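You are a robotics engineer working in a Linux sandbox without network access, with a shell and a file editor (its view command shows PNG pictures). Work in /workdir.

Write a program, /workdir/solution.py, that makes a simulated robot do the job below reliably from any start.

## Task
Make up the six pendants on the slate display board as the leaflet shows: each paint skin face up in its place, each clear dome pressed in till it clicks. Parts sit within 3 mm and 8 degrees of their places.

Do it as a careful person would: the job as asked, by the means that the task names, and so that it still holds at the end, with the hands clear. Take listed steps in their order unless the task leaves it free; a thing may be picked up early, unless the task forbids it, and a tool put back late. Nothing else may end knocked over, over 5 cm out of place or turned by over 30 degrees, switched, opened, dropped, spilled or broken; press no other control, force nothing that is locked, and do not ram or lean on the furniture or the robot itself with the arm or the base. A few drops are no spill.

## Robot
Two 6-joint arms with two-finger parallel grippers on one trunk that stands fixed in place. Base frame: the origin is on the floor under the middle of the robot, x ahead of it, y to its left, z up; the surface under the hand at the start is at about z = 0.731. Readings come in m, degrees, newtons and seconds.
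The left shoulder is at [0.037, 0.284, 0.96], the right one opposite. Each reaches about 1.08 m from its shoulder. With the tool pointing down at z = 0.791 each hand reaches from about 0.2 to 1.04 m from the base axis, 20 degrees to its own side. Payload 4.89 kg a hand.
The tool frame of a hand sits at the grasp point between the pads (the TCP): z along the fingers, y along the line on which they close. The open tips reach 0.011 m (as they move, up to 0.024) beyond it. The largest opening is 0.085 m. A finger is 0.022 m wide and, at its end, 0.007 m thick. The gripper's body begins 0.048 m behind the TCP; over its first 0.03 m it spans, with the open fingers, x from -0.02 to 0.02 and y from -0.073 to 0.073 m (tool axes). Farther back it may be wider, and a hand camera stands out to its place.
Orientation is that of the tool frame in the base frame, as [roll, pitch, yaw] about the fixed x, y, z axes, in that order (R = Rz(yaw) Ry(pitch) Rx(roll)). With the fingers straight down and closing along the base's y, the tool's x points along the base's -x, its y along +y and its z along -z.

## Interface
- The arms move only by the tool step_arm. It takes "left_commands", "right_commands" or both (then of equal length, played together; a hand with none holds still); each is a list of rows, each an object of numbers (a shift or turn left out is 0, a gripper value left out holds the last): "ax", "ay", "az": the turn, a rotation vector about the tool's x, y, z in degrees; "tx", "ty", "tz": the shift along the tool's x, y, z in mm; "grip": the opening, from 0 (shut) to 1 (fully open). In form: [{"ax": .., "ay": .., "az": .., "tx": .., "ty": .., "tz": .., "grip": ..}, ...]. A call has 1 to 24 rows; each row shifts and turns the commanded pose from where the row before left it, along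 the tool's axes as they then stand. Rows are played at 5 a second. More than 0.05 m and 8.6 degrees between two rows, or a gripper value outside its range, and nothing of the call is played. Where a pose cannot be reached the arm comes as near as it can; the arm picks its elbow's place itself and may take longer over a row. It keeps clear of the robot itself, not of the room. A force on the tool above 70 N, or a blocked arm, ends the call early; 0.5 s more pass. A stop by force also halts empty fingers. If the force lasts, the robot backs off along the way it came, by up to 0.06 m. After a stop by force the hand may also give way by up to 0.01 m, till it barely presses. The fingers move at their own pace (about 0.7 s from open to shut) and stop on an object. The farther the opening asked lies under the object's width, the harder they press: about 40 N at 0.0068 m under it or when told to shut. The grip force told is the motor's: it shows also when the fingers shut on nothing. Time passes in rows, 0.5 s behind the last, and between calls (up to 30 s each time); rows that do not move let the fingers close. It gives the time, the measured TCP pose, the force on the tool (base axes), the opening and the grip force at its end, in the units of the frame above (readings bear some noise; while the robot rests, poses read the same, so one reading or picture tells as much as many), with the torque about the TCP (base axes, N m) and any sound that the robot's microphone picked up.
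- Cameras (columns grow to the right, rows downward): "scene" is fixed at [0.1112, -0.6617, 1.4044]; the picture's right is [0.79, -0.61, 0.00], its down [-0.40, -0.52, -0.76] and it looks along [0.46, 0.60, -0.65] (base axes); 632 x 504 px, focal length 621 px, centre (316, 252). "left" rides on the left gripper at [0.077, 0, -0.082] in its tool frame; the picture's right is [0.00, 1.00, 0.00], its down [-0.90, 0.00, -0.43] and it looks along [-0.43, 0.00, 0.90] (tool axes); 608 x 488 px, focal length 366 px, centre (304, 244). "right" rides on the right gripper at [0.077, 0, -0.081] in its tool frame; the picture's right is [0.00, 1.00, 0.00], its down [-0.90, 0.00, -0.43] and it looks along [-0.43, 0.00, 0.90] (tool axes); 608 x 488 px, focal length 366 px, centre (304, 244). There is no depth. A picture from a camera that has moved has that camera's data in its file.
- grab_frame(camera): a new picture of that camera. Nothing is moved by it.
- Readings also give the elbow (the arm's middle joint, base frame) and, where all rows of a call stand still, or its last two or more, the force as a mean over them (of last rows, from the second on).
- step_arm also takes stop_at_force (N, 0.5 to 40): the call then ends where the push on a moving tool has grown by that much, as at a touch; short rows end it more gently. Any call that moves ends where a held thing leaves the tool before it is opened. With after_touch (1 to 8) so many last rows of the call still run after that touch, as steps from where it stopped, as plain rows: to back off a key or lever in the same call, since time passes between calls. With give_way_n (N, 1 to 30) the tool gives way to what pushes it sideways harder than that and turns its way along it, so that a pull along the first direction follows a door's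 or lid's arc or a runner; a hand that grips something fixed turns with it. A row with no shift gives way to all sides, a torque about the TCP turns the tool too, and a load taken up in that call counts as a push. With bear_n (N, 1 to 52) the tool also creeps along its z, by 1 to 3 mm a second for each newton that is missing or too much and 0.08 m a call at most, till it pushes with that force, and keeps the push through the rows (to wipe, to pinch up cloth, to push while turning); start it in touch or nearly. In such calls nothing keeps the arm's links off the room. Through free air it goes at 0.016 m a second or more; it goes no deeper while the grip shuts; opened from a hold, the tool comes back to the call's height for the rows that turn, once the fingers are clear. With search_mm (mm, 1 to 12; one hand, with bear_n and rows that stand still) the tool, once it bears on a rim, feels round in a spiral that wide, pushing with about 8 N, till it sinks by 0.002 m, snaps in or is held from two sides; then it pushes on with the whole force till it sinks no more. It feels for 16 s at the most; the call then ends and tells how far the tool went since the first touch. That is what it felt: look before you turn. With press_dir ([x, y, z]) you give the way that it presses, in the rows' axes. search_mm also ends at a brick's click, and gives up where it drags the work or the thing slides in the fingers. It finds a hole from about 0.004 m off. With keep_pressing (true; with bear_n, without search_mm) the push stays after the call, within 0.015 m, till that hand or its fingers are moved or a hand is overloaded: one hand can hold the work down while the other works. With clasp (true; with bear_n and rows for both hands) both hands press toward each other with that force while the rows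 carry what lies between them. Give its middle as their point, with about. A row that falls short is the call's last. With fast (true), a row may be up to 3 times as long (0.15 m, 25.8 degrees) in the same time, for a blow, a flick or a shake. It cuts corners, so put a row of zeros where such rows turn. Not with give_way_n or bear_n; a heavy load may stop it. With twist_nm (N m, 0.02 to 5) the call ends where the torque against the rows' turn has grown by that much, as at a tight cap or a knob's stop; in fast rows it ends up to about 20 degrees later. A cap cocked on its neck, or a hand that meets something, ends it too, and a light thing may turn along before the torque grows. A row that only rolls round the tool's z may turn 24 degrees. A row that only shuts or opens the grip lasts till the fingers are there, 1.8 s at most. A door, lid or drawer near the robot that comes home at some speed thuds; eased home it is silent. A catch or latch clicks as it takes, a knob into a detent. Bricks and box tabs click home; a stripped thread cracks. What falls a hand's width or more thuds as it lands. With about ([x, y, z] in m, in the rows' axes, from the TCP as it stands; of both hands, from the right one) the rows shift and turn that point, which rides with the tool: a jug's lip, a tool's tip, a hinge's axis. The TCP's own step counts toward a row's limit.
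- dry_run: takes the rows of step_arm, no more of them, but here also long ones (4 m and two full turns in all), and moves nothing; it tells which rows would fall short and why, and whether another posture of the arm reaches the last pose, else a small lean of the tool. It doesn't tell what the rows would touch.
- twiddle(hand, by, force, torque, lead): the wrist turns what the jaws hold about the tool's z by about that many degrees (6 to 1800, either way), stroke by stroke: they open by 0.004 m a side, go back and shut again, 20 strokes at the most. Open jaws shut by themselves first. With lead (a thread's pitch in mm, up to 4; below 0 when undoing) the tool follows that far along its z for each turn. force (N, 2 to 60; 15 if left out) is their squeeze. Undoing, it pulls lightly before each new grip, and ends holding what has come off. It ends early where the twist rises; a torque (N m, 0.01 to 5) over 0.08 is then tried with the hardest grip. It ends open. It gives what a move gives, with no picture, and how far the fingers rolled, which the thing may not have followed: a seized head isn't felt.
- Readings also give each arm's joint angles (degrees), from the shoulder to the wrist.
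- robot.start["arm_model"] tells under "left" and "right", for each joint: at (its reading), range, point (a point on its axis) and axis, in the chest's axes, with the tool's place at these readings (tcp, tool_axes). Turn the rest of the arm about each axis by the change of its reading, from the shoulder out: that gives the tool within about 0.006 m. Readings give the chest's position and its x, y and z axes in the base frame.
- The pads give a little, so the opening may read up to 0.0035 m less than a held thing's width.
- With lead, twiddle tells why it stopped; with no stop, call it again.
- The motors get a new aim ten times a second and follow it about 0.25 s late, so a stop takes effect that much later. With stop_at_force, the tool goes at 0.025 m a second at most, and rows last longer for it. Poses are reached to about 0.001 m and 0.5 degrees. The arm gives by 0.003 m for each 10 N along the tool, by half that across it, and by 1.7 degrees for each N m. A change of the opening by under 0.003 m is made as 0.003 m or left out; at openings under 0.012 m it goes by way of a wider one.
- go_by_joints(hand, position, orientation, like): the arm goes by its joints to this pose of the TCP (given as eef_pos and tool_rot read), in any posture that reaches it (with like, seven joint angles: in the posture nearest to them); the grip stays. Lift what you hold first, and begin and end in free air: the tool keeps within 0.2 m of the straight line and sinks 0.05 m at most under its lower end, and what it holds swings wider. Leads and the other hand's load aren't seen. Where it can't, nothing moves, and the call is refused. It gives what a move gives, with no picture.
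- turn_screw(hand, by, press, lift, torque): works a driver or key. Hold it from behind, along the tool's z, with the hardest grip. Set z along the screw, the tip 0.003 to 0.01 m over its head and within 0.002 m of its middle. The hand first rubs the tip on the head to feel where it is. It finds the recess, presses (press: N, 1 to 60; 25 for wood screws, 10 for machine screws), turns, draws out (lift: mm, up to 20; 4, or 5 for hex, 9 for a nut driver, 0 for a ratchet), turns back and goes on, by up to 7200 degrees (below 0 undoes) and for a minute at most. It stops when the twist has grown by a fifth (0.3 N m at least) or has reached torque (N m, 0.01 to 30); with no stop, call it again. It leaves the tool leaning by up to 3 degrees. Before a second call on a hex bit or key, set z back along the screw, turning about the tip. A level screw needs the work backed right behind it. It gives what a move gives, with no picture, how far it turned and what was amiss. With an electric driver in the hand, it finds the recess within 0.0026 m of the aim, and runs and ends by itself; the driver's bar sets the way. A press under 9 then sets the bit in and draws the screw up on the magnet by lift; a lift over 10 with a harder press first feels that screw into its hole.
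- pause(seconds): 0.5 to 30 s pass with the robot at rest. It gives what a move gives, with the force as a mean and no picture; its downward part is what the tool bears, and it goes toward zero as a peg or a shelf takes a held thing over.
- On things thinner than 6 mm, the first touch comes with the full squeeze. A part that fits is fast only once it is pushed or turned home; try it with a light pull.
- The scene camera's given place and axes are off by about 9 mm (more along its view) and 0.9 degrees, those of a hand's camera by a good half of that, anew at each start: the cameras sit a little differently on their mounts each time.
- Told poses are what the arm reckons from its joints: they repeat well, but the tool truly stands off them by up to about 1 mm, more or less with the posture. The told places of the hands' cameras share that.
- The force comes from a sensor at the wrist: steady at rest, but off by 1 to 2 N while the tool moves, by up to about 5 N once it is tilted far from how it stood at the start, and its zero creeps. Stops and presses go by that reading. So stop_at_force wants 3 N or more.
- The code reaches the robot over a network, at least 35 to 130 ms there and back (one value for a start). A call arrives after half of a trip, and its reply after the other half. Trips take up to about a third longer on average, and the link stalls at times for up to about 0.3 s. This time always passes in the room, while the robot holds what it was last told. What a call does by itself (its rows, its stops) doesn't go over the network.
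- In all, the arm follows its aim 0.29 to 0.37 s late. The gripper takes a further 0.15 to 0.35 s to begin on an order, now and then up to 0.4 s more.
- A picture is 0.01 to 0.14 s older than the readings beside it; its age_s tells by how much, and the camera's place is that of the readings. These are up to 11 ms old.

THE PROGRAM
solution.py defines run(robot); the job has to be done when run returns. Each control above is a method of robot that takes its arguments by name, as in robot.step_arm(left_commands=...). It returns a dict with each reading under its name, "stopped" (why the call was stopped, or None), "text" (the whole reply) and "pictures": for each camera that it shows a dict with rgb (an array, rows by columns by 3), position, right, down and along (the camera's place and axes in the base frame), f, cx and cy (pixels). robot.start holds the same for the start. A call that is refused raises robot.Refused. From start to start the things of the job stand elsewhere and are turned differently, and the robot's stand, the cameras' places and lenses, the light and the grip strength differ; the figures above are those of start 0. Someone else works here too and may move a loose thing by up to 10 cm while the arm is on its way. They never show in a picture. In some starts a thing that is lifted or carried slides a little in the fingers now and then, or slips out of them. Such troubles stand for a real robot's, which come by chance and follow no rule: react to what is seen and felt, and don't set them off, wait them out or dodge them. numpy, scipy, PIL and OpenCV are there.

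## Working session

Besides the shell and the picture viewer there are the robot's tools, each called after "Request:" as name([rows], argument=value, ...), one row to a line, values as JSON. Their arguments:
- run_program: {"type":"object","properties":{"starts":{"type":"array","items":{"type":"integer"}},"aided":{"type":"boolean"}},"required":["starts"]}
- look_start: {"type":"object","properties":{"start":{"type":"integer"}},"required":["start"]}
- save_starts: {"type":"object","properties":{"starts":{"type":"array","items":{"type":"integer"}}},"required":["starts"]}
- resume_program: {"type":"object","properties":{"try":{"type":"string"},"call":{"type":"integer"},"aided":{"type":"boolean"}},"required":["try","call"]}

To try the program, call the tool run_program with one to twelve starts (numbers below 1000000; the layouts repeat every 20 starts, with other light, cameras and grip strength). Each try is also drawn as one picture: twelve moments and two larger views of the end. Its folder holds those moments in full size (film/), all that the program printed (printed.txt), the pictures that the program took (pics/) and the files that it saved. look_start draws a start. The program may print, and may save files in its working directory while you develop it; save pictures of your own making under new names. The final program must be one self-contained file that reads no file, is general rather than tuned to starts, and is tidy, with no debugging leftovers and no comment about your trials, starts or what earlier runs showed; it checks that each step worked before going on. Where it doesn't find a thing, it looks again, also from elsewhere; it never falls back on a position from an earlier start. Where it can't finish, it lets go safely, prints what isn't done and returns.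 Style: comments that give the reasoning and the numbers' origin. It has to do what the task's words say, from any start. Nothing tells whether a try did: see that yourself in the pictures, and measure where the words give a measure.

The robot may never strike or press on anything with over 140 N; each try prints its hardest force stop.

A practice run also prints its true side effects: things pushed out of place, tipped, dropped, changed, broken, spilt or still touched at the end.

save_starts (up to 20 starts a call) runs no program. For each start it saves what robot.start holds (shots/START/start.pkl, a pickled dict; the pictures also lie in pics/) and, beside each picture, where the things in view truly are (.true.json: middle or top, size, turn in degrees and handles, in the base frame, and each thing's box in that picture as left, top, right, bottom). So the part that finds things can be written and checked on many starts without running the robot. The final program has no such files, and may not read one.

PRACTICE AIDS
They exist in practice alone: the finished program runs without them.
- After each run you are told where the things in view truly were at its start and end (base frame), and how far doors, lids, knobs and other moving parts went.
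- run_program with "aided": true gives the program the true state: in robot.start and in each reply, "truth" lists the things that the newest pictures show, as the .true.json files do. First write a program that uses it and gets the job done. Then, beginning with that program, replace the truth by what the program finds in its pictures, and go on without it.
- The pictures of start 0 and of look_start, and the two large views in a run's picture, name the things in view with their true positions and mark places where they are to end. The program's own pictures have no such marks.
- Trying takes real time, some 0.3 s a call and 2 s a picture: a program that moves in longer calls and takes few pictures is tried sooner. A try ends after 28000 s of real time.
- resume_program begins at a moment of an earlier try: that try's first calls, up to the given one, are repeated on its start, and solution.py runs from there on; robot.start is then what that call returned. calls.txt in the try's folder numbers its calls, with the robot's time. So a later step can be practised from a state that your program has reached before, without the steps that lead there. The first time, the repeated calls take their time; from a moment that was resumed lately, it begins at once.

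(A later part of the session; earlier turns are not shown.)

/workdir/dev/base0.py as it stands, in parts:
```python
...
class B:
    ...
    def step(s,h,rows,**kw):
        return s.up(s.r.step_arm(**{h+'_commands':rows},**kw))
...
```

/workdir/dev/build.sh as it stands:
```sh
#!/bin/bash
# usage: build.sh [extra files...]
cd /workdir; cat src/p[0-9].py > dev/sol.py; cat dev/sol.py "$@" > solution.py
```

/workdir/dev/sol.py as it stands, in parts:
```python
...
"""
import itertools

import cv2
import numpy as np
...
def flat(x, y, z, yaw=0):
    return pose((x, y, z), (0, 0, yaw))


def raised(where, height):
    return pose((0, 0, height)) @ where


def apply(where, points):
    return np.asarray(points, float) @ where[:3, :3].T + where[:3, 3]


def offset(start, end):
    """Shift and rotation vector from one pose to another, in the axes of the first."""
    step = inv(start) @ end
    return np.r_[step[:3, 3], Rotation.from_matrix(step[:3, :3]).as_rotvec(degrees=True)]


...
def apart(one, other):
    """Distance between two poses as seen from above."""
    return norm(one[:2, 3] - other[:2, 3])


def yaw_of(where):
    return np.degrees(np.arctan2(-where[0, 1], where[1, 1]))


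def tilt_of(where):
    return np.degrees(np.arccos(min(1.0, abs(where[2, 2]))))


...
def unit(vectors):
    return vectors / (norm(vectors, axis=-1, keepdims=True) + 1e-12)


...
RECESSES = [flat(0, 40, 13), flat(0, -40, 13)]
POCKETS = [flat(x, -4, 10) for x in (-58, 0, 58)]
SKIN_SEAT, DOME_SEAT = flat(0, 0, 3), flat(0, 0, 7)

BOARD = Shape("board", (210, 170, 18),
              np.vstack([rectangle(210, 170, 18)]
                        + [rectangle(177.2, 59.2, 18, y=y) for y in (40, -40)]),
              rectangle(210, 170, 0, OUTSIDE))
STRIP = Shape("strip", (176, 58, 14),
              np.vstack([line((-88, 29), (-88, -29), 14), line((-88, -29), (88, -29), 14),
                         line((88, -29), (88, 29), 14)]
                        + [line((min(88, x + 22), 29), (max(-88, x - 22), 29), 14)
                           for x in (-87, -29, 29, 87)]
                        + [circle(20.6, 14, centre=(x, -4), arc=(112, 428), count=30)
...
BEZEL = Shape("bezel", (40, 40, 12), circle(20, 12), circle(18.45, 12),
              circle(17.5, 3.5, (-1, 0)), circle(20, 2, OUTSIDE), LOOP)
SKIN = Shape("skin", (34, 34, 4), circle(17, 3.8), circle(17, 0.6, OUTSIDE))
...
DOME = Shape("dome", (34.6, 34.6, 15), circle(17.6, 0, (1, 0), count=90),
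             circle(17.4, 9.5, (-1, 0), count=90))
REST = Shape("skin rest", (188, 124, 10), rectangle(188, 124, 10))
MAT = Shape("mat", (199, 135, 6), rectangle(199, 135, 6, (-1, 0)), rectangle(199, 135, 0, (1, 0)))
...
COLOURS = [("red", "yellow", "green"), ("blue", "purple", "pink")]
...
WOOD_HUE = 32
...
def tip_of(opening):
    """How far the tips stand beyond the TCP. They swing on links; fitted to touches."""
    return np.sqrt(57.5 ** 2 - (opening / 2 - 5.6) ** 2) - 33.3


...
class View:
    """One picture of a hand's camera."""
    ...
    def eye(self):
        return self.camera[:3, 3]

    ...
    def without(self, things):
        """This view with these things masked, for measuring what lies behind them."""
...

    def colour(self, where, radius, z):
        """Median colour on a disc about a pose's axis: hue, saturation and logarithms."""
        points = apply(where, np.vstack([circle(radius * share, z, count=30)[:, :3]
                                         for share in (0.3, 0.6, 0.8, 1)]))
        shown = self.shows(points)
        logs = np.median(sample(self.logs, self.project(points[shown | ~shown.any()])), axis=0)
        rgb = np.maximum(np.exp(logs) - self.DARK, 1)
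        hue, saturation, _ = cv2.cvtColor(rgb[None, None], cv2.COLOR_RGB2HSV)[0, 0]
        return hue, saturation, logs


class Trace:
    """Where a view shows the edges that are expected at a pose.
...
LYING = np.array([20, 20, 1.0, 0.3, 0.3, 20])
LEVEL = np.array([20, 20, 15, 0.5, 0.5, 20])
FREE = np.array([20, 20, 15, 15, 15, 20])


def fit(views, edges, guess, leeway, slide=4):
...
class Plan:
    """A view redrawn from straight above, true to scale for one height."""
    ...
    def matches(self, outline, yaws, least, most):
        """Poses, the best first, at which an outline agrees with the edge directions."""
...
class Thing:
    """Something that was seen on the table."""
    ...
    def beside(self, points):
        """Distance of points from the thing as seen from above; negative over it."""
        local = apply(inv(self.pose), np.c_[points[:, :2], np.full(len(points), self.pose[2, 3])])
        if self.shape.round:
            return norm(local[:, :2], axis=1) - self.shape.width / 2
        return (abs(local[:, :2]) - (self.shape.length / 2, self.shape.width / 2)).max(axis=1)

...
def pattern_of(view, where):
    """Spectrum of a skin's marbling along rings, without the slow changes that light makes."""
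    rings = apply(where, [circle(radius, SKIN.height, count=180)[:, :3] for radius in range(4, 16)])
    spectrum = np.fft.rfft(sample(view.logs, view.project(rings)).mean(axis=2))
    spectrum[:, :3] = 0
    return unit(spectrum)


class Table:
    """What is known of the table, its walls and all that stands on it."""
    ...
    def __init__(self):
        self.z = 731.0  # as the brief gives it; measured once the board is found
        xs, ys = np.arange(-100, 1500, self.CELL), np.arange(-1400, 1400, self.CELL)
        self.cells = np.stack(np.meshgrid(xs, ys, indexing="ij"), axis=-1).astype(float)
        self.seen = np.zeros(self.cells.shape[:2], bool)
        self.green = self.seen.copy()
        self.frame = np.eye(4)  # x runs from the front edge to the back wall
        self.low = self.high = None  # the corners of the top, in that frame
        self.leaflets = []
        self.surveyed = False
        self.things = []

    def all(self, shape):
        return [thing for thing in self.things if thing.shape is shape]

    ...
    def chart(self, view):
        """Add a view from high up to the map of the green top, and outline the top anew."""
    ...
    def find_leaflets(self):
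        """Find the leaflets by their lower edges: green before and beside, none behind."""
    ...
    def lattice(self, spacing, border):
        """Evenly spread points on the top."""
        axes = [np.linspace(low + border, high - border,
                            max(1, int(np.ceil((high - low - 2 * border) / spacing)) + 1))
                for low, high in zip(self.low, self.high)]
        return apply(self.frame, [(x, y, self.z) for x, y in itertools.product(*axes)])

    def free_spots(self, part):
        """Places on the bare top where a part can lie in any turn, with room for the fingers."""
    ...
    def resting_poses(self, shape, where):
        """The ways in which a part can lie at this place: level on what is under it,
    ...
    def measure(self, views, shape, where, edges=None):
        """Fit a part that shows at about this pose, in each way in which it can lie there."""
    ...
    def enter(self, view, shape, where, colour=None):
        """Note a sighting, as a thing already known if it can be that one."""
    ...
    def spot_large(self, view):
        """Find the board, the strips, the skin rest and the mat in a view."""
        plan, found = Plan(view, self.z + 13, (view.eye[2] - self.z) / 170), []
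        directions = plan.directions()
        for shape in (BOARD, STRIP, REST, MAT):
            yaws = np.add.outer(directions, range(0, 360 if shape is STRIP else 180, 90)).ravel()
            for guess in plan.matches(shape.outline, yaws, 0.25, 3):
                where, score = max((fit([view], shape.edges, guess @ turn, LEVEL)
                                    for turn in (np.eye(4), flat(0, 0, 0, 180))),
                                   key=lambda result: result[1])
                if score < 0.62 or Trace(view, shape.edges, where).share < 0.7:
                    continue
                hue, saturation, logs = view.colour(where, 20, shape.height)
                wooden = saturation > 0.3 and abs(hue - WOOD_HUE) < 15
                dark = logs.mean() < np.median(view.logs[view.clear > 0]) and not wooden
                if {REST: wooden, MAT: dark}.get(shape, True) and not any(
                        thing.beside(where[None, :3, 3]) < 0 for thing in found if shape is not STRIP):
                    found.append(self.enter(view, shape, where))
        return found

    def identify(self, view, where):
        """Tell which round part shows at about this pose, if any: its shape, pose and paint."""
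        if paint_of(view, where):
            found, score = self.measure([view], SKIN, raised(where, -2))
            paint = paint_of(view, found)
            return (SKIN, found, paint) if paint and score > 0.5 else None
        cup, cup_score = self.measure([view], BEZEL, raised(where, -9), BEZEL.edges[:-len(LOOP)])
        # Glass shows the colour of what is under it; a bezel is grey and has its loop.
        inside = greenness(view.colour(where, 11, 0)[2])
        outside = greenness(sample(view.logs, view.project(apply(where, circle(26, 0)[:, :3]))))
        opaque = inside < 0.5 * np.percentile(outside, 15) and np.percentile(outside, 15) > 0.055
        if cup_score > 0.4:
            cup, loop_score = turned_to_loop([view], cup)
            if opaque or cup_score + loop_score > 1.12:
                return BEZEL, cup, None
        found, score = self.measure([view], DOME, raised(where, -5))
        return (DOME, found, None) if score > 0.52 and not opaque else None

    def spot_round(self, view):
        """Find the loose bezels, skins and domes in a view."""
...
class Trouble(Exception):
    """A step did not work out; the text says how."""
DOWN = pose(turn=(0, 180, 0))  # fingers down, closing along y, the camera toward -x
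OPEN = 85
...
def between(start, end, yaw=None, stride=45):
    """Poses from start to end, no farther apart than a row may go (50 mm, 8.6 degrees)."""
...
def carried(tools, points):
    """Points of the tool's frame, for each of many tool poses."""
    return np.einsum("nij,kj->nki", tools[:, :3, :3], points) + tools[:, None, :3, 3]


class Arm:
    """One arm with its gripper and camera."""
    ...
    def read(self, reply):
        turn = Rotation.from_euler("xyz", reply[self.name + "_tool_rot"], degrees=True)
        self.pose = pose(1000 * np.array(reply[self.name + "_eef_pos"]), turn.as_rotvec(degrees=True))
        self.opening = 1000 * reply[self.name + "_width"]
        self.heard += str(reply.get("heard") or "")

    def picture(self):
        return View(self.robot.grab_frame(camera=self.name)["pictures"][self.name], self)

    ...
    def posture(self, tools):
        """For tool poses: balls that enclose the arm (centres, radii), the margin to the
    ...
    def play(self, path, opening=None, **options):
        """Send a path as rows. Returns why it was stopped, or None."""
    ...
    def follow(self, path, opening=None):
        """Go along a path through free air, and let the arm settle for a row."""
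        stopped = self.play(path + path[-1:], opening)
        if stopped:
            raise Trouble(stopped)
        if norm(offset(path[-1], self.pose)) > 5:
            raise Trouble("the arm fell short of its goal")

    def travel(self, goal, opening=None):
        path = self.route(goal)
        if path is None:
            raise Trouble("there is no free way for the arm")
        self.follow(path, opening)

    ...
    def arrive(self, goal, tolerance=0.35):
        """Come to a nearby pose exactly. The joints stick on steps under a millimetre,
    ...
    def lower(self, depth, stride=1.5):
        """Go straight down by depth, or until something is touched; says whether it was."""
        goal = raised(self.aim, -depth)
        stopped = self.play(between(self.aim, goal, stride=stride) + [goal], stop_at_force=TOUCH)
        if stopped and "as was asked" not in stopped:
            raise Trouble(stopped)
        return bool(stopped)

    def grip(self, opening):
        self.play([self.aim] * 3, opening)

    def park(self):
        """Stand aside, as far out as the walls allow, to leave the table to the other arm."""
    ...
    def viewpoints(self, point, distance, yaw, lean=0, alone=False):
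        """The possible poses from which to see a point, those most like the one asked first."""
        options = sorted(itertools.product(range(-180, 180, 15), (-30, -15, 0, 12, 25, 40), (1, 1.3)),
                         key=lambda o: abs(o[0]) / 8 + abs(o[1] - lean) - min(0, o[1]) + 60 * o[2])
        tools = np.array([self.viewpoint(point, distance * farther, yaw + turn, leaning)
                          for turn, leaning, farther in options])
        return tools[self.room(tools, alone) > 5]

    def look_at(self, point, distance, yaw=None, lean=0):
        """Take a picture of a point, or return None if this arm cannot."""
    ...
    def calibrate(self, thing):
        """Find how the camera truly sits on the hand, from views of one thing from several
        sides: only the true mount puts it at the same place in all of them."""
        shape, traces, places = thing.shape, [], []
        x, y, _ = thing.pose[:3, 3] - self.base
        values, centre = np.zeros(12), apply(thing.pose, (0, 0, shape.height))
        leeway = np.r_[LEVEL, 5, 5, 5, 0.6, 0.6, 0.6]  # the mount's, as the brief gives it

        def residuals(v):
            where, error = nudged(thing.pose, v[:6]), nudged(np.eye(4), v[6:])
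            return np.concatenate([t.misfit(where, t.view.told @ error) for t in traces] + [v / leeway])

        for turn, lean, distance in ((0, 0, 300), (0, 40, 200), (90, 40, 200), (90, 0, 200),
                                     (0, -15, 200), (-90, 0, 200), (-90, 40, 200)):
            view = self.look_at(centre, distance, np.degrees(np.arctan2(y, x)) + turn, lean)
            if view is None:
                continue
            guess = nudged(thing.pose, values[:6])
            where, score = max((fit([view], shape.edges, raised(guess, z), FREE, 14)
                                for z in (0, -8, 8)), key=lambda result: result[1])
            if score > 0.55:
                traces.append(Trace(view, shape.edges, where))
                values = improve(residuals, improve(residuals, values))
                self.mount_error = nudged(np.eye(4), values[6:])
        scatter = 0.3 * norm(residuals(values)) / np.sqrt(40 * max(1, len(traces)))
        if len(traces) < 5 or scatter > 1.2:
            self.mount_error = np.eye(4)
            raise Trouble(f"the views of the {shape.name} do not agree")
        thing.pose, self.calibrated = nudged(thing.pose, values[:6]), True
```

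View /workdir/pics/a.png

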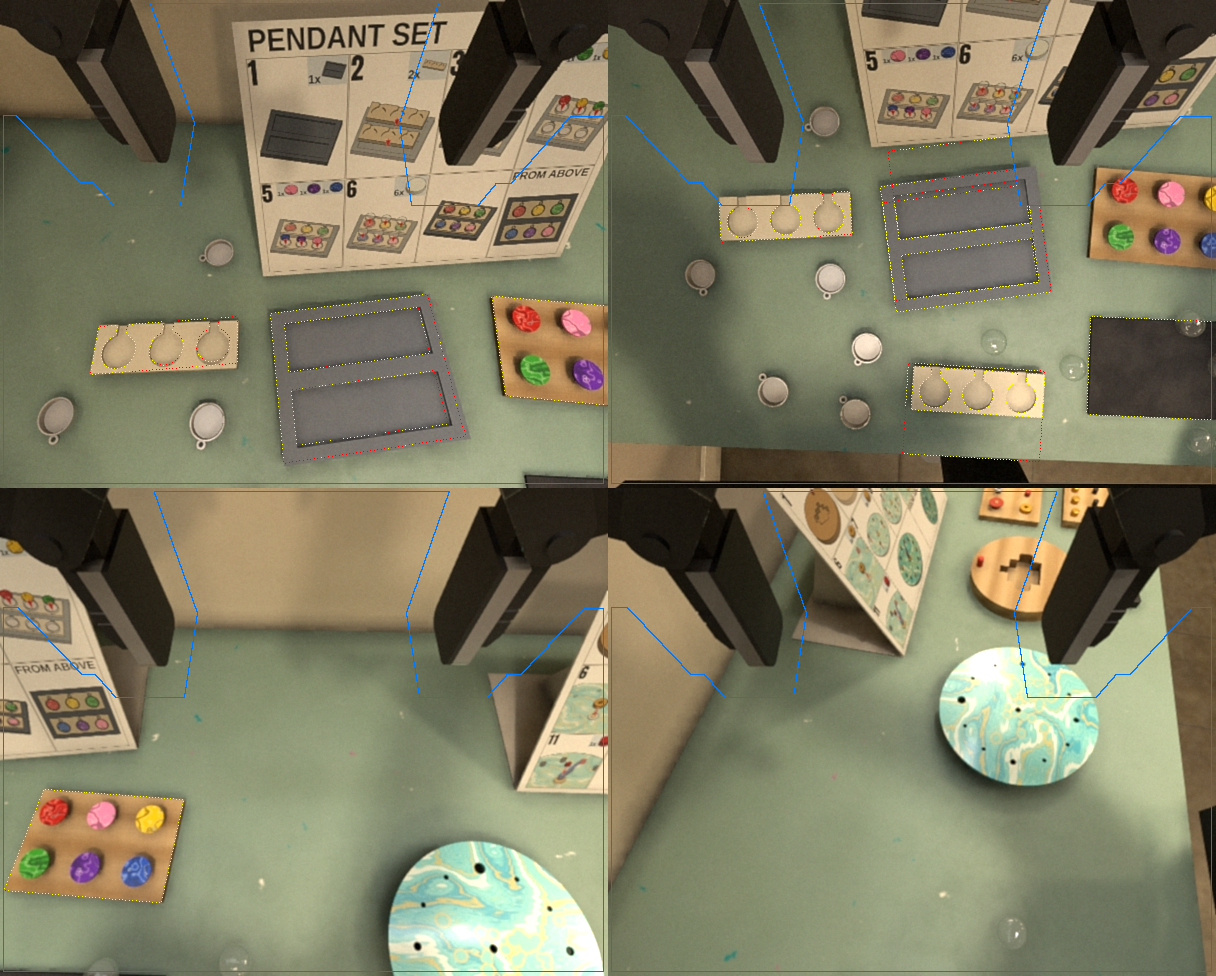

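```bash
cd /workdir && python3 - <<'E'
s=open('src/p2.py').read()
s=s.replace('''    def colour(self, where, radius, z):''','''    def slid(self, where, rise):
        """A pose moved along the line of sight, so that it shows at the same place."""
        sight = self.eye - where[:3, 3]
        return pose(sight * rise / sight[2]) @ where

    def colour(self, where, radius, z):''')
open('src/p2.py','w').write(s)
s=open('src/p3.py').read()
a=s.index("        plan, found = Plan(view, self.z + 13");b=s.index("    def identify")
s=s[:a]+'''        plan, found = Plan(view, self.z + 13, (view.eye[2] - self.z) / 170), []
        directions = plan.directions()
        for shape in (BOARD, STRIP, REST, MAT):
            turns = (0, 180) if shape is STRIP else (0,)
            yaws = [sum(angles) for angles in itertools.product(directions, (0, 90), turns)]
            for guess in plan.matches(shape.outline, yaws, 0.25, 4 if shape is STRIP else 2):
                if any(thing.beside(guess[None, :3, 3]) < 0 for thing in found
                       if shape is not STRIP or thing.shape is STRIP):
                    continue
                where, score = max((fit([view], shape.edges, view.slid(guess, rise) @ flat(0, 0, 0, turn), LEVEL)
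                                    for rise in (0, -12, 12, 24) for turn in turns), key=SCORE)
                hue, saturation, logs = view.colour(where, 20, shape.height)
                wooden = saturation > 0.3 and abs(hue - WOOD_HUE) < 15
                dark = logs.mean() < np.median(view.logs[view.clear > 0]) - 0.1 and not wooden
                # A bare rectangle is easily mimicked, so it must fit well and have its colour.
                sure = {REST: wooden and score > 0.8, MAT: dark and score > 0.8}.get(shape, score > 0.7)
                if sure and Trace(view, shape.edges, where).share > 0.7:
                    found.append(self.enter(view, shape, where))
        return found

'''+s[b:]
s=s.replace("self.low = self.high = None  # the corners of the top, in that frame","self.low, self.high = np.full(2, -2000.0), np.full(2, 2000.0)  # its corners in that frame")
s=s.replace("self.z = 731.0  # as the brief gives it;","self.z = 735.0  # about as the brief gives it;")
open('src/p3.py','w').write(s)
s=open('src/p2.py').read()
s=s.replace('''FREE = np.array([20, 20, 15, 15, 15, 20])
''','''FREE = np.array([20, 20, 15, 15, 15, 20])
SCORE = operator.itemgetter(1)  # of what fit returns
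''')
open('src/p2.py','w').write(s)
s=open('src/p1.py').read()
s=s.replace("import itertools\n","import itertools\nimport operator\n").replace("SKIN_SEAT, DOME_SEAT = flat(0, 0, 3), flat(0, 0, 7)","SKIN_SEAT, DOME_SEAT = flat(0, 0, 3.5), flat(0, 0, 7.3)")
open('src/p1.py','w').write(s)
s=open('src/p4.py').read()
s=s.replace('''            where, score = max((fit([view], shape.edges, raised(guess, z), FREE, 14)
                                for z in (0, -8, 8)), key=lambda result: result[1])''','''            where, score = max((fit([view], shape.edges, view.slid(guess, rise), FREE, 18)
                                for rise in (0, -6, 6, -12, 12)), key=SCORE)''')
open('src/p4.py','w').write(s)
E
cat > src/p5.py <<'E'


# ------------------------------------------------------------------- the job

# How far above its foot the tips hold a part: a little more than it sinks into its seat.
# A skin is too thin for that; it is let go in the bezel's mouth and drops the last 8 mm.
BITE = {STRIP: 6.5, BEZEL: 5.5, SKIN: 0.2, DOME: 5}
# How far under its width the grip is asked to close: 7 gives the full force.
SQUEEZE = {STRIP: 7, BEZEL: 7, SKIN: 4, DOME: 7}
CARRY = 62  # height of the tips on the way: clear of the pendants, yet no great fall


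def grasp(shape, yaw, lean, along):
    """A tool pose in the part's frame. A leaning hand holds with the lower corner of its pads."""
    inset = 10 * np.sqrt(abs(lean) / 45)
    height = BITE[shape] + (10 - inset) * np.sin(np.radians(abs(lean)))
    return (flat(along, 0, height, yaw) @ DOWN @ pose(turn=(0, lean, 0))
            @ pose((np.sign(lean) * inset, 0, -tip_of(shape.width))))


class Seat:
    """A place that the leaflet shows a part in."""

    def __init__(self, name, shape, parent, local, colour=None):
        self.name, self.shape, self.colour = name, shape, colour
        self.parent, self.local = parent, local
        self.part, self.tries = None, 0

    @property
    def holder(self):
        return self.parent.part

    @property
    def yaw(self):
        return self.parent.yaw if self.parent else yaw_of(self.part.pose)

    @property
    def pose(self):
        return flat(*apply(self.holder.pose, self.local[:3, 3]), self.yaw)

    @property
    def depth(self):
        return self.holder.shape.height - self.local[2, 3]

    def choices(self):
        """The poses that fill it; only a dome may be turned at will."""
        return [self.pose @ flat(0, 0, 0, yaw) for yaw in range(0, 360, 30 if self.shape is DOME else 360)]


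class Transfer:
    """The best way for one arm to take a part to one of some places, and what it costs."""

    def __init__(self, arm, part, places):
        shape, table = part.shape, arm.table
        self.arm, self.part = arm, part
        options = np.array(list(itertools.product(
            range(0, 360, 15 if shape.round else 180), (0, 8, -8, 16, -16, 28, -28, 40),
            (0,) if shape.round else (0, 25, -25, 50, -50))))
        grasps = np.array([grasp(shape, *option) for option in options])
        picks = part.pose @ grasps
        # The fingers' outsides, opened by 3 mm a side, at the grip and on the way down to it.
        half, tip = shape.width / 2 + 3, tip_of(shape.width)
        fingers = carried(picks, [(x, side * (half + y), tip - z) for side in (-1, 1)
                                  for x in (-11, -4, 4, 11)
                                  for y, z in ((0, 0), (7, 0), (14, 10), (16, 25), (25, 42))])
        fingers = np.hstack([fingers + (0, 0, rise) for rise in (0.8, 10)])
        gaps = np.full(len(options), 12.0)
        for thing in table.things:
            if thing is not part and thing.beside(part.pose[None, :3, 3]) < 110:
                points = fingers.reshape(-1, 3)
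                # A finger that stays above a thing is not in its way, however near.
                distance = np.where(apply(inv(thing.pose), points)[:, 2] > thing.shape.height,
                                    12, thing.distance(points))
                gaps = np.minimum(gaps, distance.reshape(len(options), -1).min(axis=1))
        turns = arm.posture(picks)[3]
        cost = (self.cramp(picks) + abs(options[:, 1]) + 0.3 * abs(options[:, 2]) + 1.5 * (12 - gaps)
                + np.where(gaps < 0.5, np.inf, 0) + 100 * abs(picks[:, 2, 1])
                + 0.02 * abs(turns - arm.posture(arm.aim[None])[3])
                # After a failure, the hand tries from another side.
                + 4 * (part.failures > 0) * np.cos(np.radians(2 * turns + 137 * part.failures)))
        costs = [cost + self.cramp(place @ grasps) + 0.01 * abs(arm.posture(place @ grasps)[3] - turns)
                 for place in places]
        self.choice, best = np.unravel_index(np.argmin(costs), np.shape(costs))
        self.cost, self.place, self.grasp = np.min(costs), places[self.choice], grasps[best]
        self.opening = shape.width + 6 + min(8, max(0, gaps[best] - 2))

    def cramp(self, tools):
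        """A cost for working at these poses: none with ample room, endless without any."""
        room = np.minimum(*(self.arm.room(raised(tools, rise), alone=True) for rise in (0, 50)))
        return np.where(room < 2, np.inf, 0.1 * np.maximum(0, 30 - room))


class Job:
    """The leaflet's steps, and the skills that they take."""

    TRIES = 10  # rounds for one seat before it is given up

    def __init__(self, robot):
        self.robot, self.table = robot, Table()
        self.arm, other = Arm(robot, "left", self.table), Arm(robot, "right", self.table)
        self.arm.other, other.other = other, self.arm
        self.board = Seat("board", BOARD, None, None)
        strips = [Seat(f"{row} strip", STRIP, self.board, recess)
                  for row, recess in zip(("upper", "lower"), RECESSES)]
        bezels, skins, domes = [], [], []
        for strip, colours in zip(strips, COLOURS):
            for pocket, colour in zip(POCKETS, colours):
                bezels.append(Seat(f"bezel of the {colour} pendant", BEZEL, strip, pocket))
                skins.append(Seat(f"{colour} skin", SKIN, bezels[-1], SKIN_SEAT, colour))
                domes.append(Seat(f"dome of the {colour} pendant", DOME, bezels[-1], DOME_SEAT))
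        self.seats = strips + bezels + skins + domes

    # -- getting to know the table

    def survey(self):
        """Look round from above the start, where there is room, then find the board."""
        table, views = self.table, []
        for arm in (self.arm, self.arm.other):
            arm.travel(flat(arm.aim[0, 3] - 60, arm.aim[1, 3], table.z + 410) @ DOWN, OPEN)
            home = arm.aim[:3, 3]
            for yaw, lean in ((0, 25), (0, -20), (arm.side * 80, 0), (0, 0)):
                path = between(arm.aim, flat(*home, yaw) @ DOWN @ pose(turn=(0, lean, 0)))
                if arm.room(path).min() >= min(0, arm.room([arm.aim])[0] - 3):
                    arm.follow(path + path[-1:])
                views.append(arm.picture())
        self.map(views)
        for view in self.sweep(self.arm.aim[:3, 3], 800, 470):
            views.append(view)
            self.map(views)
        if not table.all(BOARD):
            raise Trouble("the board was not found")
        table.surveyed, self.board.part = True, table.all(BOARD)[0]
        self.use(self.arm)
        # With the true height and camera, the same pictures give a better map.
        table.z = self.board.part.pose[2, 3]
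        self.map(views)
        for view in views:
            table.spot_round(view)
        # Board and rest look the same both ways round; "up" is the way toward the leaflet.
        for thing in table.all(BOARD) + table.all(REST):
            backward = thing.pose[:3, 1] @ table.frame[:3, 0] < 0
            thing.pose = flat(*thing.pose[:2, 3], table.z, yaw_of(thing.pose) + 180 * backward)

    def map(self, views):
        self.table.seen[:] = self.table.green[:] = False
        for view in views:
            self.table.chart(view)
            self.table.spot_large(view)
        self.table.find_leaflets()

    def switch_to(self, arm):
        arm.other.park()
        self.arm = arm

    def use(self, arm):
        """Let this arm work, after calibrating it on the best thing that it can get round."""
        self.switch_to(arm)
        for attempt in range(4):
            if arm.calibrated:
                return
            things = [thing for shape in (BOARD, STRIP, SKIN, BEZEL, DOME)
                      for thing in self.table.all(shape)
                      if not any(seat.part and seat.holder is thing for seat in self.seats)
                      and not (thing.seated and shape is DOME)]
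            things.sort(key=lambda thing: max(200, abs(norm(thing.pose[:2, 3] - arm.base[:2]) - 600)))
            try:
                anchor = things[attempt // 2 % len(things)]
                arm.calibrate(anchor)
            except Trouble:
                self.look(anchor.pose[:3, 3], 350)
        if not arm.calibrated:
            raise Trouble(f"the {arm.name} camera could not be calibrated")

    def look(self, point, distance, yaw=None):
        view = self.arm.look_at(point, distance, yaw)
        if view is None:
            raise Trouble("the hand cannot get a view of the place")
        self.table.spot(view, large=distance > 240)
        return view

    def sweep(self, centre, radius, distance):
        """Views that cover the table round a point, working outward, by whichever arm can."""
        points = [point for point in self.table.lattice(0.6 * distance, 0.25 * distance)
                  if norm((point - centre)[:2]) < radius] or [centre]
        for arm in (self.arm, self.arm.other):
            pending, points = points, []
            while pending:
                pending.sort(key=lambda at: norm((at - centre)[:2]) + norm((at - arm.aim[:3, 3])[:2]))
                point, view = pending.pop(0), None
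                if len(arm.viewpoints(point, distance, 0, alone=True)):
                    self.switch_to(arm)
                    view = arm.look_at(point, distance)
                if view:
                    yield view
                else:
                    points.append(point)

    def find(self, seat):
        """A loose part for a seat: the nearest that is known, else one searched for, first
        round the place where one went missing, then everywhere, then from closer up."""
        views = itertools.chain(*(self.sweep(self.missed, radius, distance) for radius, distance in
                                  ((0, 320), (260, 300), (750, 380), (750, 240))))
        while True:
            parts = [part for part in self.table.all(seat.shape)
                     if not part.seated and part.colour == seat.colour]
            if parts:
                return min(parts, key=lambda part: apart(part.pose, seat.pose) * (1 + part.failures))
            view = next(views, None)
            if view is None:
                seat.tries += self.TRIES // 2
                raise Trouble("no such part was found")
            self.table.spot(view)

    # -- taking a part

    def plan(self, part, seat):
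        """The transfer to make next, and whether it ends in the seat. If no arm can do that
        in one grip, or the part's tilt is unsure, it first goes to a free spot."""
        arms = (self.arm, self.arm.other)
        # Glass shows no tilt, so a dome across an edge is first laid flat.
        if part.shape is not DOME or len(self.table.resting_poses(DOME, part.pose)) == 1:
            own, other = (Transfer(arm, part, seat.choices()) for arm in arms)
            best = own if own.cost < other.cost + 8 else other
            if best.cost < 42:
                return best, True
        front = self.board.part.pose[:3, 3] - 120 * self.table.frame[:3, 0]
        spots = sorted(self.table.free_spots(part),
                       key=lambda at: norm(at - front) + 0.7 * norm(at - part.pose[:3, 3]))
        for spot in spots[:60:3]:
            places = [flat(*spot, yaw) for yaw in range(0, 360, 60)]
            for arm in arms:
                transfer = Transfer(arm, part, places)
                there = Thing(part.shape, transfer.place)
                if transfer.cost < np.inf and apart(there.pose, part.pose) > 60 and any(
                        Transfer(taker, there, seat.choices()).cost < 30 for taker in arms):
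                    return transfer, False
        raise Trouble("neither hand can get at the part")

    def examine(self, transfer):
        """Look closely at a part from above, and make sure that it is still there."""
        part = transfer.part
        self.missed = apply(part.pose, (0, 0, part.shape.height))
        yaw = yaw_of(part.pose @ transfer.grasp)
        view = self.look(self.missed, 190 if part.shape.round else 290, yaw)
        if part not in self.table.things or norm(part.pose[:2, 3] - self.missed[:2]) > 30:
            raise Trouble("the part is no longer where it was seen")
        if part.shape is SKIN:
            self.orient(part, view)
        return view

    def orient(self, skin, view):
        """Give a skin's pose the turn of its marbling. On the rest, that stands as in the
        leaflet; anywhere else, it is compared with how it looked there."""
        if skin.pattern is None:
            rests = self.table.all(REST)
            yaw = yaw_of(rests[0].pose) if rests else yaw_of(self.table.frame) - 90
            skin.pose = skin.pose @ flat(0, 0, 0, yaw - yaw_of(skin.pose))
            skin.pattern = pattern_of(view, skin.pose)
        else:
            likeness = np.fft.irfft((pattern_of(view, skin.pose) * skin.pattern.conj()).sum(axis=0), 360)
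            skin.pose = skin.pose @ flat(0, 0, 0, np.argmax(likeness))

    def pick(self, transfer, view):
        arm, part, shape = self.arm, transfer.part, transfer.part.shape
        arm.travel(raised(part.pose @ transfer.grasp, 38), OPEN)
        where, score = self.table.measure([arm.picture(), view], shape, part.pose)
        if score < 0.4:
            raise Trouble("the part looks different from close by")
        part.pose = where
        goal, above = where @ transfer.grasp, shape.height - BITE[shape] + 3
        arm.grip(transfer.opening)
        arm.arrive(raised(goal, above), 0.7)
        arm.lower(above, 3)
        if arm.pose[2, 3] - goal[2, 3] > 2:
            raise Trouble("the fingers met something on the way down")
        where, score = fit([arm.picture()], shape.edges, where, LYING)
        if score < 0.35:
            raise Trouble("the part is not between the fingers")
        arm.grip(shape.width - SQUEEZE[shape])
        arm.held, arm.in_hand = part, inv(arm.pose) @ where
        arm.in_hand[1, 3] = 0  # the pads have centred it
        if not self.holding():
            raise Trouble("the fingers did not close on the part")
        arm.rise(CARRY)
        self.check_hold()

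    def holding(self):
        return abs(self.arm.opening - self.arm.held.shape.width) < 2.2

    def check_hold(self):
        """Measure how the part sits in the fingers, where it may slide and swing. Returns
        the view with the part masked, for measuring what is below."""
        arm, part = self.arm, self.arm.held
        if not self.holding():
            raise Trouble("the part has slipped out")
        view, expected = arm.picture(), arm.pose @ arm.in_hand
        where, score = fit([view], part.shape.edges, expected, np.array([3, 3, 0.4, 0.3, 0.3, 0.5]))
        if score < 0.8:
            swings = [pose((0, 0, 20)) @ pose(turn=(0, angle, 0)) @ pose((0, 0, drop - 20))
                      for angle in (0, 8, -8, 18, -18) for drop in (0, 3)]
            slipped = max((fit([view], part.shape.edges, arm.pose @ swing @ arm.in_hand,
                               np.array([5, 5, 3, 5, 5, 1]), 16) for swing in swings), key=SCORE)
            if slipped[1] > score + 0.1:
                where, score = slipped
        if score > 0.42:
            arm.in_hand = inv(arm.pose) @ where
        part.pose = arm.pose @ arm.in_hand
        return view.without([part])

    # -- putting it down

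    def carry(self, place, aside=0):
        """Bring the held part over a place, or so far beside it toward the camera's side."""
        arm = self.arm
        for share in (1, 0.5, 0):
            goal = place @ inv(arm.in_hand)
            goal[:2, 3] += share * aside * unit(goal[:2, 0])
            goal[2, 3] += self.table.z + CARRY - BITE[arm.held.shape] - place[2, 3]
            if arm.room([goal])[0] > 0:
                break
        arm.travel(goal)
        arm.follow([goal])

    def release(self):
        arm, part = self.arm, self.arm.held
        part.pose, arm.held = arm.pose @ arm.in_hand, None
        arm.grip(part.shape.width + 6)
        arm.rise(CARRY)

    def lay_down(self, place):
        """Set the held part on the bare table."""
        arm, part = self.arm, self.arm.held
        self.carry(place)
        self.check_hold()
        arm.follow(between(arm.aim, raised(place @ inv(arm.in_hand), 26), stride=20))
        arm.lower(28, 3)
        self.release()
        part.pose = place

    def locate_holder(self, seat, view):
        """Measure what the seat is part of; says whether it is where it should be."""
        holder = seat.holder
        edges, others = holder.shape.edges, []
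        if holder.shape is BEZEL:
            edges = edges[edges[:, 2] == BEZEL.height]  # the rest is hidden by pocket and skin
        else:
            others = [other.part for other in self.seats if other.part and other.holder is holder]
        where, score = fit([view.without(others)], edges, holder.pose, LYING * (1, 1, 0.5, 1, 1, 1), 7)
        if score > 0.5:
            holder.pose = flat(*where[:3, 3], seat.yaw if holder.shape is BEZEL else yaw_of(where))
        return score > 0.5

    def insert(self, seat, choice):
        """Lower the held part into its seat and let go."""
        arm, shape = self.arm, seat.shape
        # From a little aside, the camera sees past a round part, or to the end of a recess.
        self.carry(seat.choices()[choice], -32 if shape.round else 45)
        if not self.locate_holder(seat, self.check_hold()):
            raise Trouble(f"the {seat.holder.shape.name} is not where it was")
        self.carry(seat.choices()[choice])
        above = seat.depth + 4
        # Seats have 0.6 mm of play or more, so probes 1 mm apart cannot all miss.
        for shift in ((0, 0), (0, 0), (1, 0), (-1, 0), (0, 1), (0, -1), (2, 0), (-2, 0)):
            for _ in range(3):
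                before = arm.in_hand
                goal = seat.choices()[choice] @ inv(before) @ pose((*shift, 0))
                arm.arrive(raised(goal, above))
                self.check_hold()
                if norm(offset(before, arm.in_hand)[:2]) < 0.5:
                    break
            arm.lower(6 if shape is SKIN else above + 1)
            sunk = seat.holder.top - (arm.pose @ arm.in_hand)[2, 3]
            if sunk > 1.8 or shape is SKIN:
                break
        self.release()

    def sits(self, seat, part):
        """Look from above whether a part is in its seat, well within 3 mm and 8 degrees."""
        view = self.arm.look_at(seat.pose[:3, 3], 190 if part.shape.round else 290)
        if view is None:
            raise Trouble("the hand cannot get a view of the seat")
        part.pose = seat.pose
        self.locate_holder(seat, view.without([] if part.shape is SKIN else [part]))
        where, score = fit([view], part.shape.edges, seat.pose, LYING)
        error = offset(seat.pose, where)
        part.pose = flat(*where[:2, 3], seat.pose[2, 3], yaw_of(where))
        return score > 0.55 and norm(error[:2]) < 1.6 and abs(error[2]) < 2 and abs(error[5]) < 6

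    def gather(self, seat):
        """Push a skin or dome that hangs on the rim into the mouth: the fingers close on
        the bezel's axis just above the rim, from two directions."""
        arm, width = self.arm, seat.shape.width + 0.6
        for yaw in (45, -45):
            self.stand_over(seat, seat.holder.top + 0.8 + tip_of(width), (seat.yaw + yaw, seat.yaw + yaw + 180), 62)
            arm.lower(10, 2)
            arm.grip(width)
            arm.grip(width + 10)
            arm.rise(CARRY)

    def stand_over(self, seat, z, yaws, opening):
        """Bring the upright hand onto a seat's axis, with the TCP 10 mm above height z."""
        arm = self.arm
        goals = [flat(*seat.pose[:2, 3], z + 10, yaw) @ DOWN for yaw in yaws]
        goals = [goal for goal, room in zip(goals, arm.room(goals)) if room > 0]
        if not goals:
            raise Trouble("the hand cannot stand upright over the seat")
        goal = min(goals, key=lambda goal: np.ptp(arm.posture(np.array([goal, arm.aim]))[3]))
        arm.travel(raised(goal, max(0, self.table.z + CARRY + tip_of(opening) - goal[2, 3])))
        arm.grip(opening)
        arm.arrive(goal, 0.8)

    def press(self, seat):
        """Press a dome home with the shut fingertips; says whether it clicked."""
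        arm = self.arm
        home = seat.pose[2, 3] + DOME.height + tip_of(0)
        self.stand_over(seat, home, yaw_of(arm.aim) + np.arange(0, 360, 30), 0)
        # In the mouth a dome stands 1.5 mm proud; on the rim it would be 4.7.
        if arm.lower(13) and arm.pose[2, 3] - home < 3.2:
            for force in (14, 26, 38, 52):  # push fits take up to 45 N
                if force > 14 and "snap" in arm.heard:
                    break
                arm.play([arm.aim] * 6, bear_n=force)
            # The arm has yielded by about 0.5 mm for each newton, which is taken back first.
            arm.play(between(arm.aim, raised(arm.aim, 36), stride=12) + [raised(arm.aim, 36)])
        arm.rise(CARRY)
        return "snap" in arm.heard

    # -- the loop

    def fill(self, seat):
        """One round for a seat: fetch a part and put it in, or at least nearer."""
        part = self.part = self.find(seat)
        transfer, direct = self.plan(part, seat)
        for _ in range(3):
            self.use(transfer.arm)
            view = self.examine(transfer)
            transfer, direct = self.plan(part, seat)
            if transfer.arm is self.arm:
                break
        self.pick(transfer, view)
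        if not direct:
            self.lay_down(transfer.place)
            return
        self.arm.heard = ""
        self.insert(seat, transfer.choice)
        for last in (seat.shape in (STRIP, BEZEL), True):
            if self.press(seat) if seat.shape is DOME else self.sits(seat, part):
                seat.part, part.seated = part, True
                return
            if last:
                raise Trouble("the part does not sit in its seat")
            self.gather(seat)

    def recover(self):
        """After trouble, empty the hand safely and take a fresh look at the work."""
        arm, part = self.arm, self.arm.held
        if part and self.holding():
            arm.rise(CARRY)
            places = [flat(*spot, yaw_of(arm.pose @ arm.in_hand)) for spot in self.table.free_spots(part)]
            places = [place for place in places if arm.room([place @ inv(arm.in_hand)])[0] > 20]
            if places:
                self.lay_down(min(places, key=lambda place: apart(place, arm.pose)))
            else:
                arm.lower(CARRY, 3)
        if arm.held:
            self.release()
            part.pose = flat(*part.pose[:2, 3], self.table.z, yaw_of(part.pose))
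        arm.rise(CARRY)
        if part:
            self.missed = part.pose[:3, 3]
            self.look(self.missed, 320)

    def next_seat(self):
        """The first open seat in the leaflet's order that has all its parts under it."""
        for index, seat in enumerate(self.seats):
            under = [other for other in self.seats[:index] if other.shape is SKIN and other.parent is seat.parent]
            if not seat.part and seat.tries < self.TRIES and all(other.part for other in under + [seat.parent]):
                return seat
        return None

    def attempt(self, step, *arguments):
        """Run a step; says whether it went through."""
        try:
            step(*arguments)
        except (Trouble, self.robot.Refused) as trouble:
            print("Trouble:", trouble)
            return False
        return True

    def work(self):
        if any(self.attempt(self.survey) for _ in range(2)):
            self.missed = self.board.part.pose[:3, 3]
            while seat := self.next_seat():
                seat.tries, self.part = seat.tries + 1, None
                if not self.attempt(self.fill, seat):
                    if self.part:
                        self.part.failures += 1
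                    any(self.attempt(self.recover) for _ in range(3))
        self.attempt(self.arm.rise, 150)
        missing = [seat.name for seat in self.seats if not seat.part]
        print("Not done: " + ", ".join(missing) if missing else "All six pendants are made up.")


def run(robot):
    Job(robot).work()
E
python3 - <<'E'
s=open('/workdir/src/p5.py').read()
s=s.replace('''        for view in self.sweep(self.arm.aim[:3, 3], 800, 470):
            views.append(view)
            self.map(views)
        if not table.all(BOARD):
            raise Trouble("the board was not found")
''','''        further = self.sweep(self.arm.aim[:3, 3], 800, 470)
        while not (table.all(BOARD) and table.leaflets):
            views.append(next(further, None))
            if views[-1] is None:
                raise Trouble("the board and its leaflet were not found")
            self.map(views[-1:])
''')
s=s.replace('''        table.z = self.board.part.pose[2, 3]
''','''        table.z = self.board.part.pose[2, 3]
        table.seen[:] = table.green[:] = False
''').replace('''        self.table.seen[:] = self.table.green[:] = False
''','')
open('/workdir/src/p5.py','w').write(s)
E
cat > src/dbg.py <<'E'


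import pickle,time,sys,traceback
LOG=open('log.txt','w');SH=[];ST={'t':0,'t0':time.time()}
def log(*a): print('%6.1f'%ST['t'],*a,file=LOG,flush=True)
np.set_printoptions(precision=2,suppress=True,linewidth=220)
def P(w): return '(%.1f %.1f %.1f y%.1f t%.1f)'%(*w[:3,3],yaw_of(w),tilt_of(w))
def pic(self):
    r=self.robot.grab_frame(camera=self.name);p=r["pictures"][self.name];ST['truth']=r.get('truth') or []
    d=dict(p,hand=self.name,tcp=(self.pose[:3,3]/1000,self.pose[:3,:3]),width=self.opening/1000,cal=offset(np.eye(4),self.mount_error),calibrated=self.calibrated,truth=r.get('truth'),z=self.table.z,
           things=[(t.shape.name,t.pose.copy(),t.colour,t.seated) for t in self.table.things],held=self.held and (self.held.shape.name,self.in_hand.copy()),
           frame=(self.table.frame,self.table.low,self.table.high,self.table.leaflets))
    d['why']='/'.join(f.name for f in traceback.extract_stack()[-5:-1] if f.name not in('w','attempt','work','look_at','<genexpr>'))
    with open('shots.pkl','ab') as f: pickle.dump(d,f)
    SH.append(0);v=View(p,self);v.idx=len(SH)-1
    return v
Arm.picture=pic
def near(w,name):
    o=[]
    for t in ST.get('truth',[]):
        if 'centre' in t and name in t['name']:
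            c=np.array(t['centre'])*1000
            if name=='bezel': c=c-apply(flat(0,0,0,t['yaw']),(0,4.8,0))
            if norm(c[:2]-w[:2,3])<20: o.append('TRUE d(%.1f %.1f) foot%.0f y%d t%d'%(*(w[:2,3]-c[:2]),t['foot_top_z'][0]*1000,t['yaw'],t['tilt']))
    return ' '.join(o)
def wrap(cls,name,post):
    f=getattr(cls,name)
    def w(*a,**k):
        r=f(*a,**k);m=post(r,*a,**k)
        if m: log(name,m)
        return r
    setattr(cls,name,w)
_fit=fit;FITS=[]
def fit(*a,**k):
    r=_fit(*a,**k);FITS.append(r);del FITS[:-40];return r
def rd(r,s,rep):
    ST['t']=rep['time'];ST['F']=rep[s.name+'_ft_force']
    st=rep.get('stopped')
    if rep.get('heard') or (st and 'as was asked' not in st): return '%s %s F%s'%(rep.get('heard'),st,ST['F'])
wrap(Arm,'read',rd)
wrap(Arm,'calibrate',lambda r,s,t:'%s %s on %s %s %s'%(s.name,offset(np.eye(4),s.mount_error),t.shape.name,P(t.pose),near(t.pose,t.shape.name)))
wrap(Arm,'lower',lambda r,s,*a:'touch %s tips %.1f'%(r,apply(s.pose,(0,0,tip_of(s.opening)))[2]-s.table.z)+(' foot %.1f'%((s.pose@s.in_hand)[2,3]-s.table.z) if s.held else ''))
wrap(Job,'survey',lambda r,s:'z %.1f '%s.table.z+' '.join('%s(%d,%d)'%(t.colour or t.shape.name,*t.pose[:2,3]) for t in s.table.things))
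wrap(Job,'find',lambda r,s,seat:'=== %s try %d #%d %s'%(seat.name,seat.tries,len(SH),P(r.pose)))
wrap(Job,'examine',lambda r,s,t:'#%d %s %s'%(r.idx,P(t.part.pose),near(t.part.pose,t.part.shape.name)))
wrap(Table,'measure',lambda r,s,v,sh,*a,**k:len(v)>1 and '#%d %s %.2f %s'%(v[0].idx,P(r[0]),r[1],near(r[0],sh.name)))
_pick=Job.pick
def pick(s,t,*a):
    log('pick',t.arm.name,'cost %.1f open %.0f tool'%(t.cost,t.opening),P(t.part.pose@t.grasp),'->',P(t.place@t.grasp));return _pick(s,t,*a)
Job.pick=pick
_ch=Job.check_hold
def ch(s,*a):
    b=s.arm.in_hand.copy();FITS.clear();r=_ch(s,*a);h=s.arm.in_hand
    log('hold #%d w%.1f'%(r.idx,s.arm.opening),'at',h[:3,3],'d',h[:3,3]-b[:3,3],'rot',b[:3,:3]@offset(b,h)[3:],'sc %.2f %.2f'%(FITS[0][1],max(f[1] for f in FITS)));return r
Job.check_hold=ch
wrap(Job,'locate_holder',lambda r,s,seat,v:'#%d %s %.2f %s'%(v.idx,P(FITS[-1][0]),FITS[-1][1],near(FITS[-1][0],seat.holder.shape.name)))
wrap(Job,'sits',lambda r,s,seat,p:'%s #%d %s %.2f %s'%(r,len(SH)-1,offset(seat.pose,FITS[-1][0]),FITS[-1][1],near(p.pose,p.shape.name)))
wrap(Job,'press',lambda r,s,seat:str(r))
wrap(Job,'gather',lambda r,s,seat:'GATHERED')
wrap(Job,'lay_down',lambda r,s,p:'LAID '+P(p))
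_print=print
def print(*a,**k):
    if 'file' not in k: log('PRINT #%d'%len(SH),*a)
    _print(*a,**k)
def run(robot):
    try: Job(robot).work()
    except BaseException: log(traceback.format_exc());raise
    finally: log('END real %.0f cpu %.0f pics %d'%(time.time()-ST['t0'],time.process_time(),len(SH)))
E
dev/build.sh src/dbg.py && python3 -m pyflakes dev/sol.py 2>/dev/null; python3 -c "
import sys; sys.path.insert(0,'dev'); import sol"
```

```text
(no output)
```

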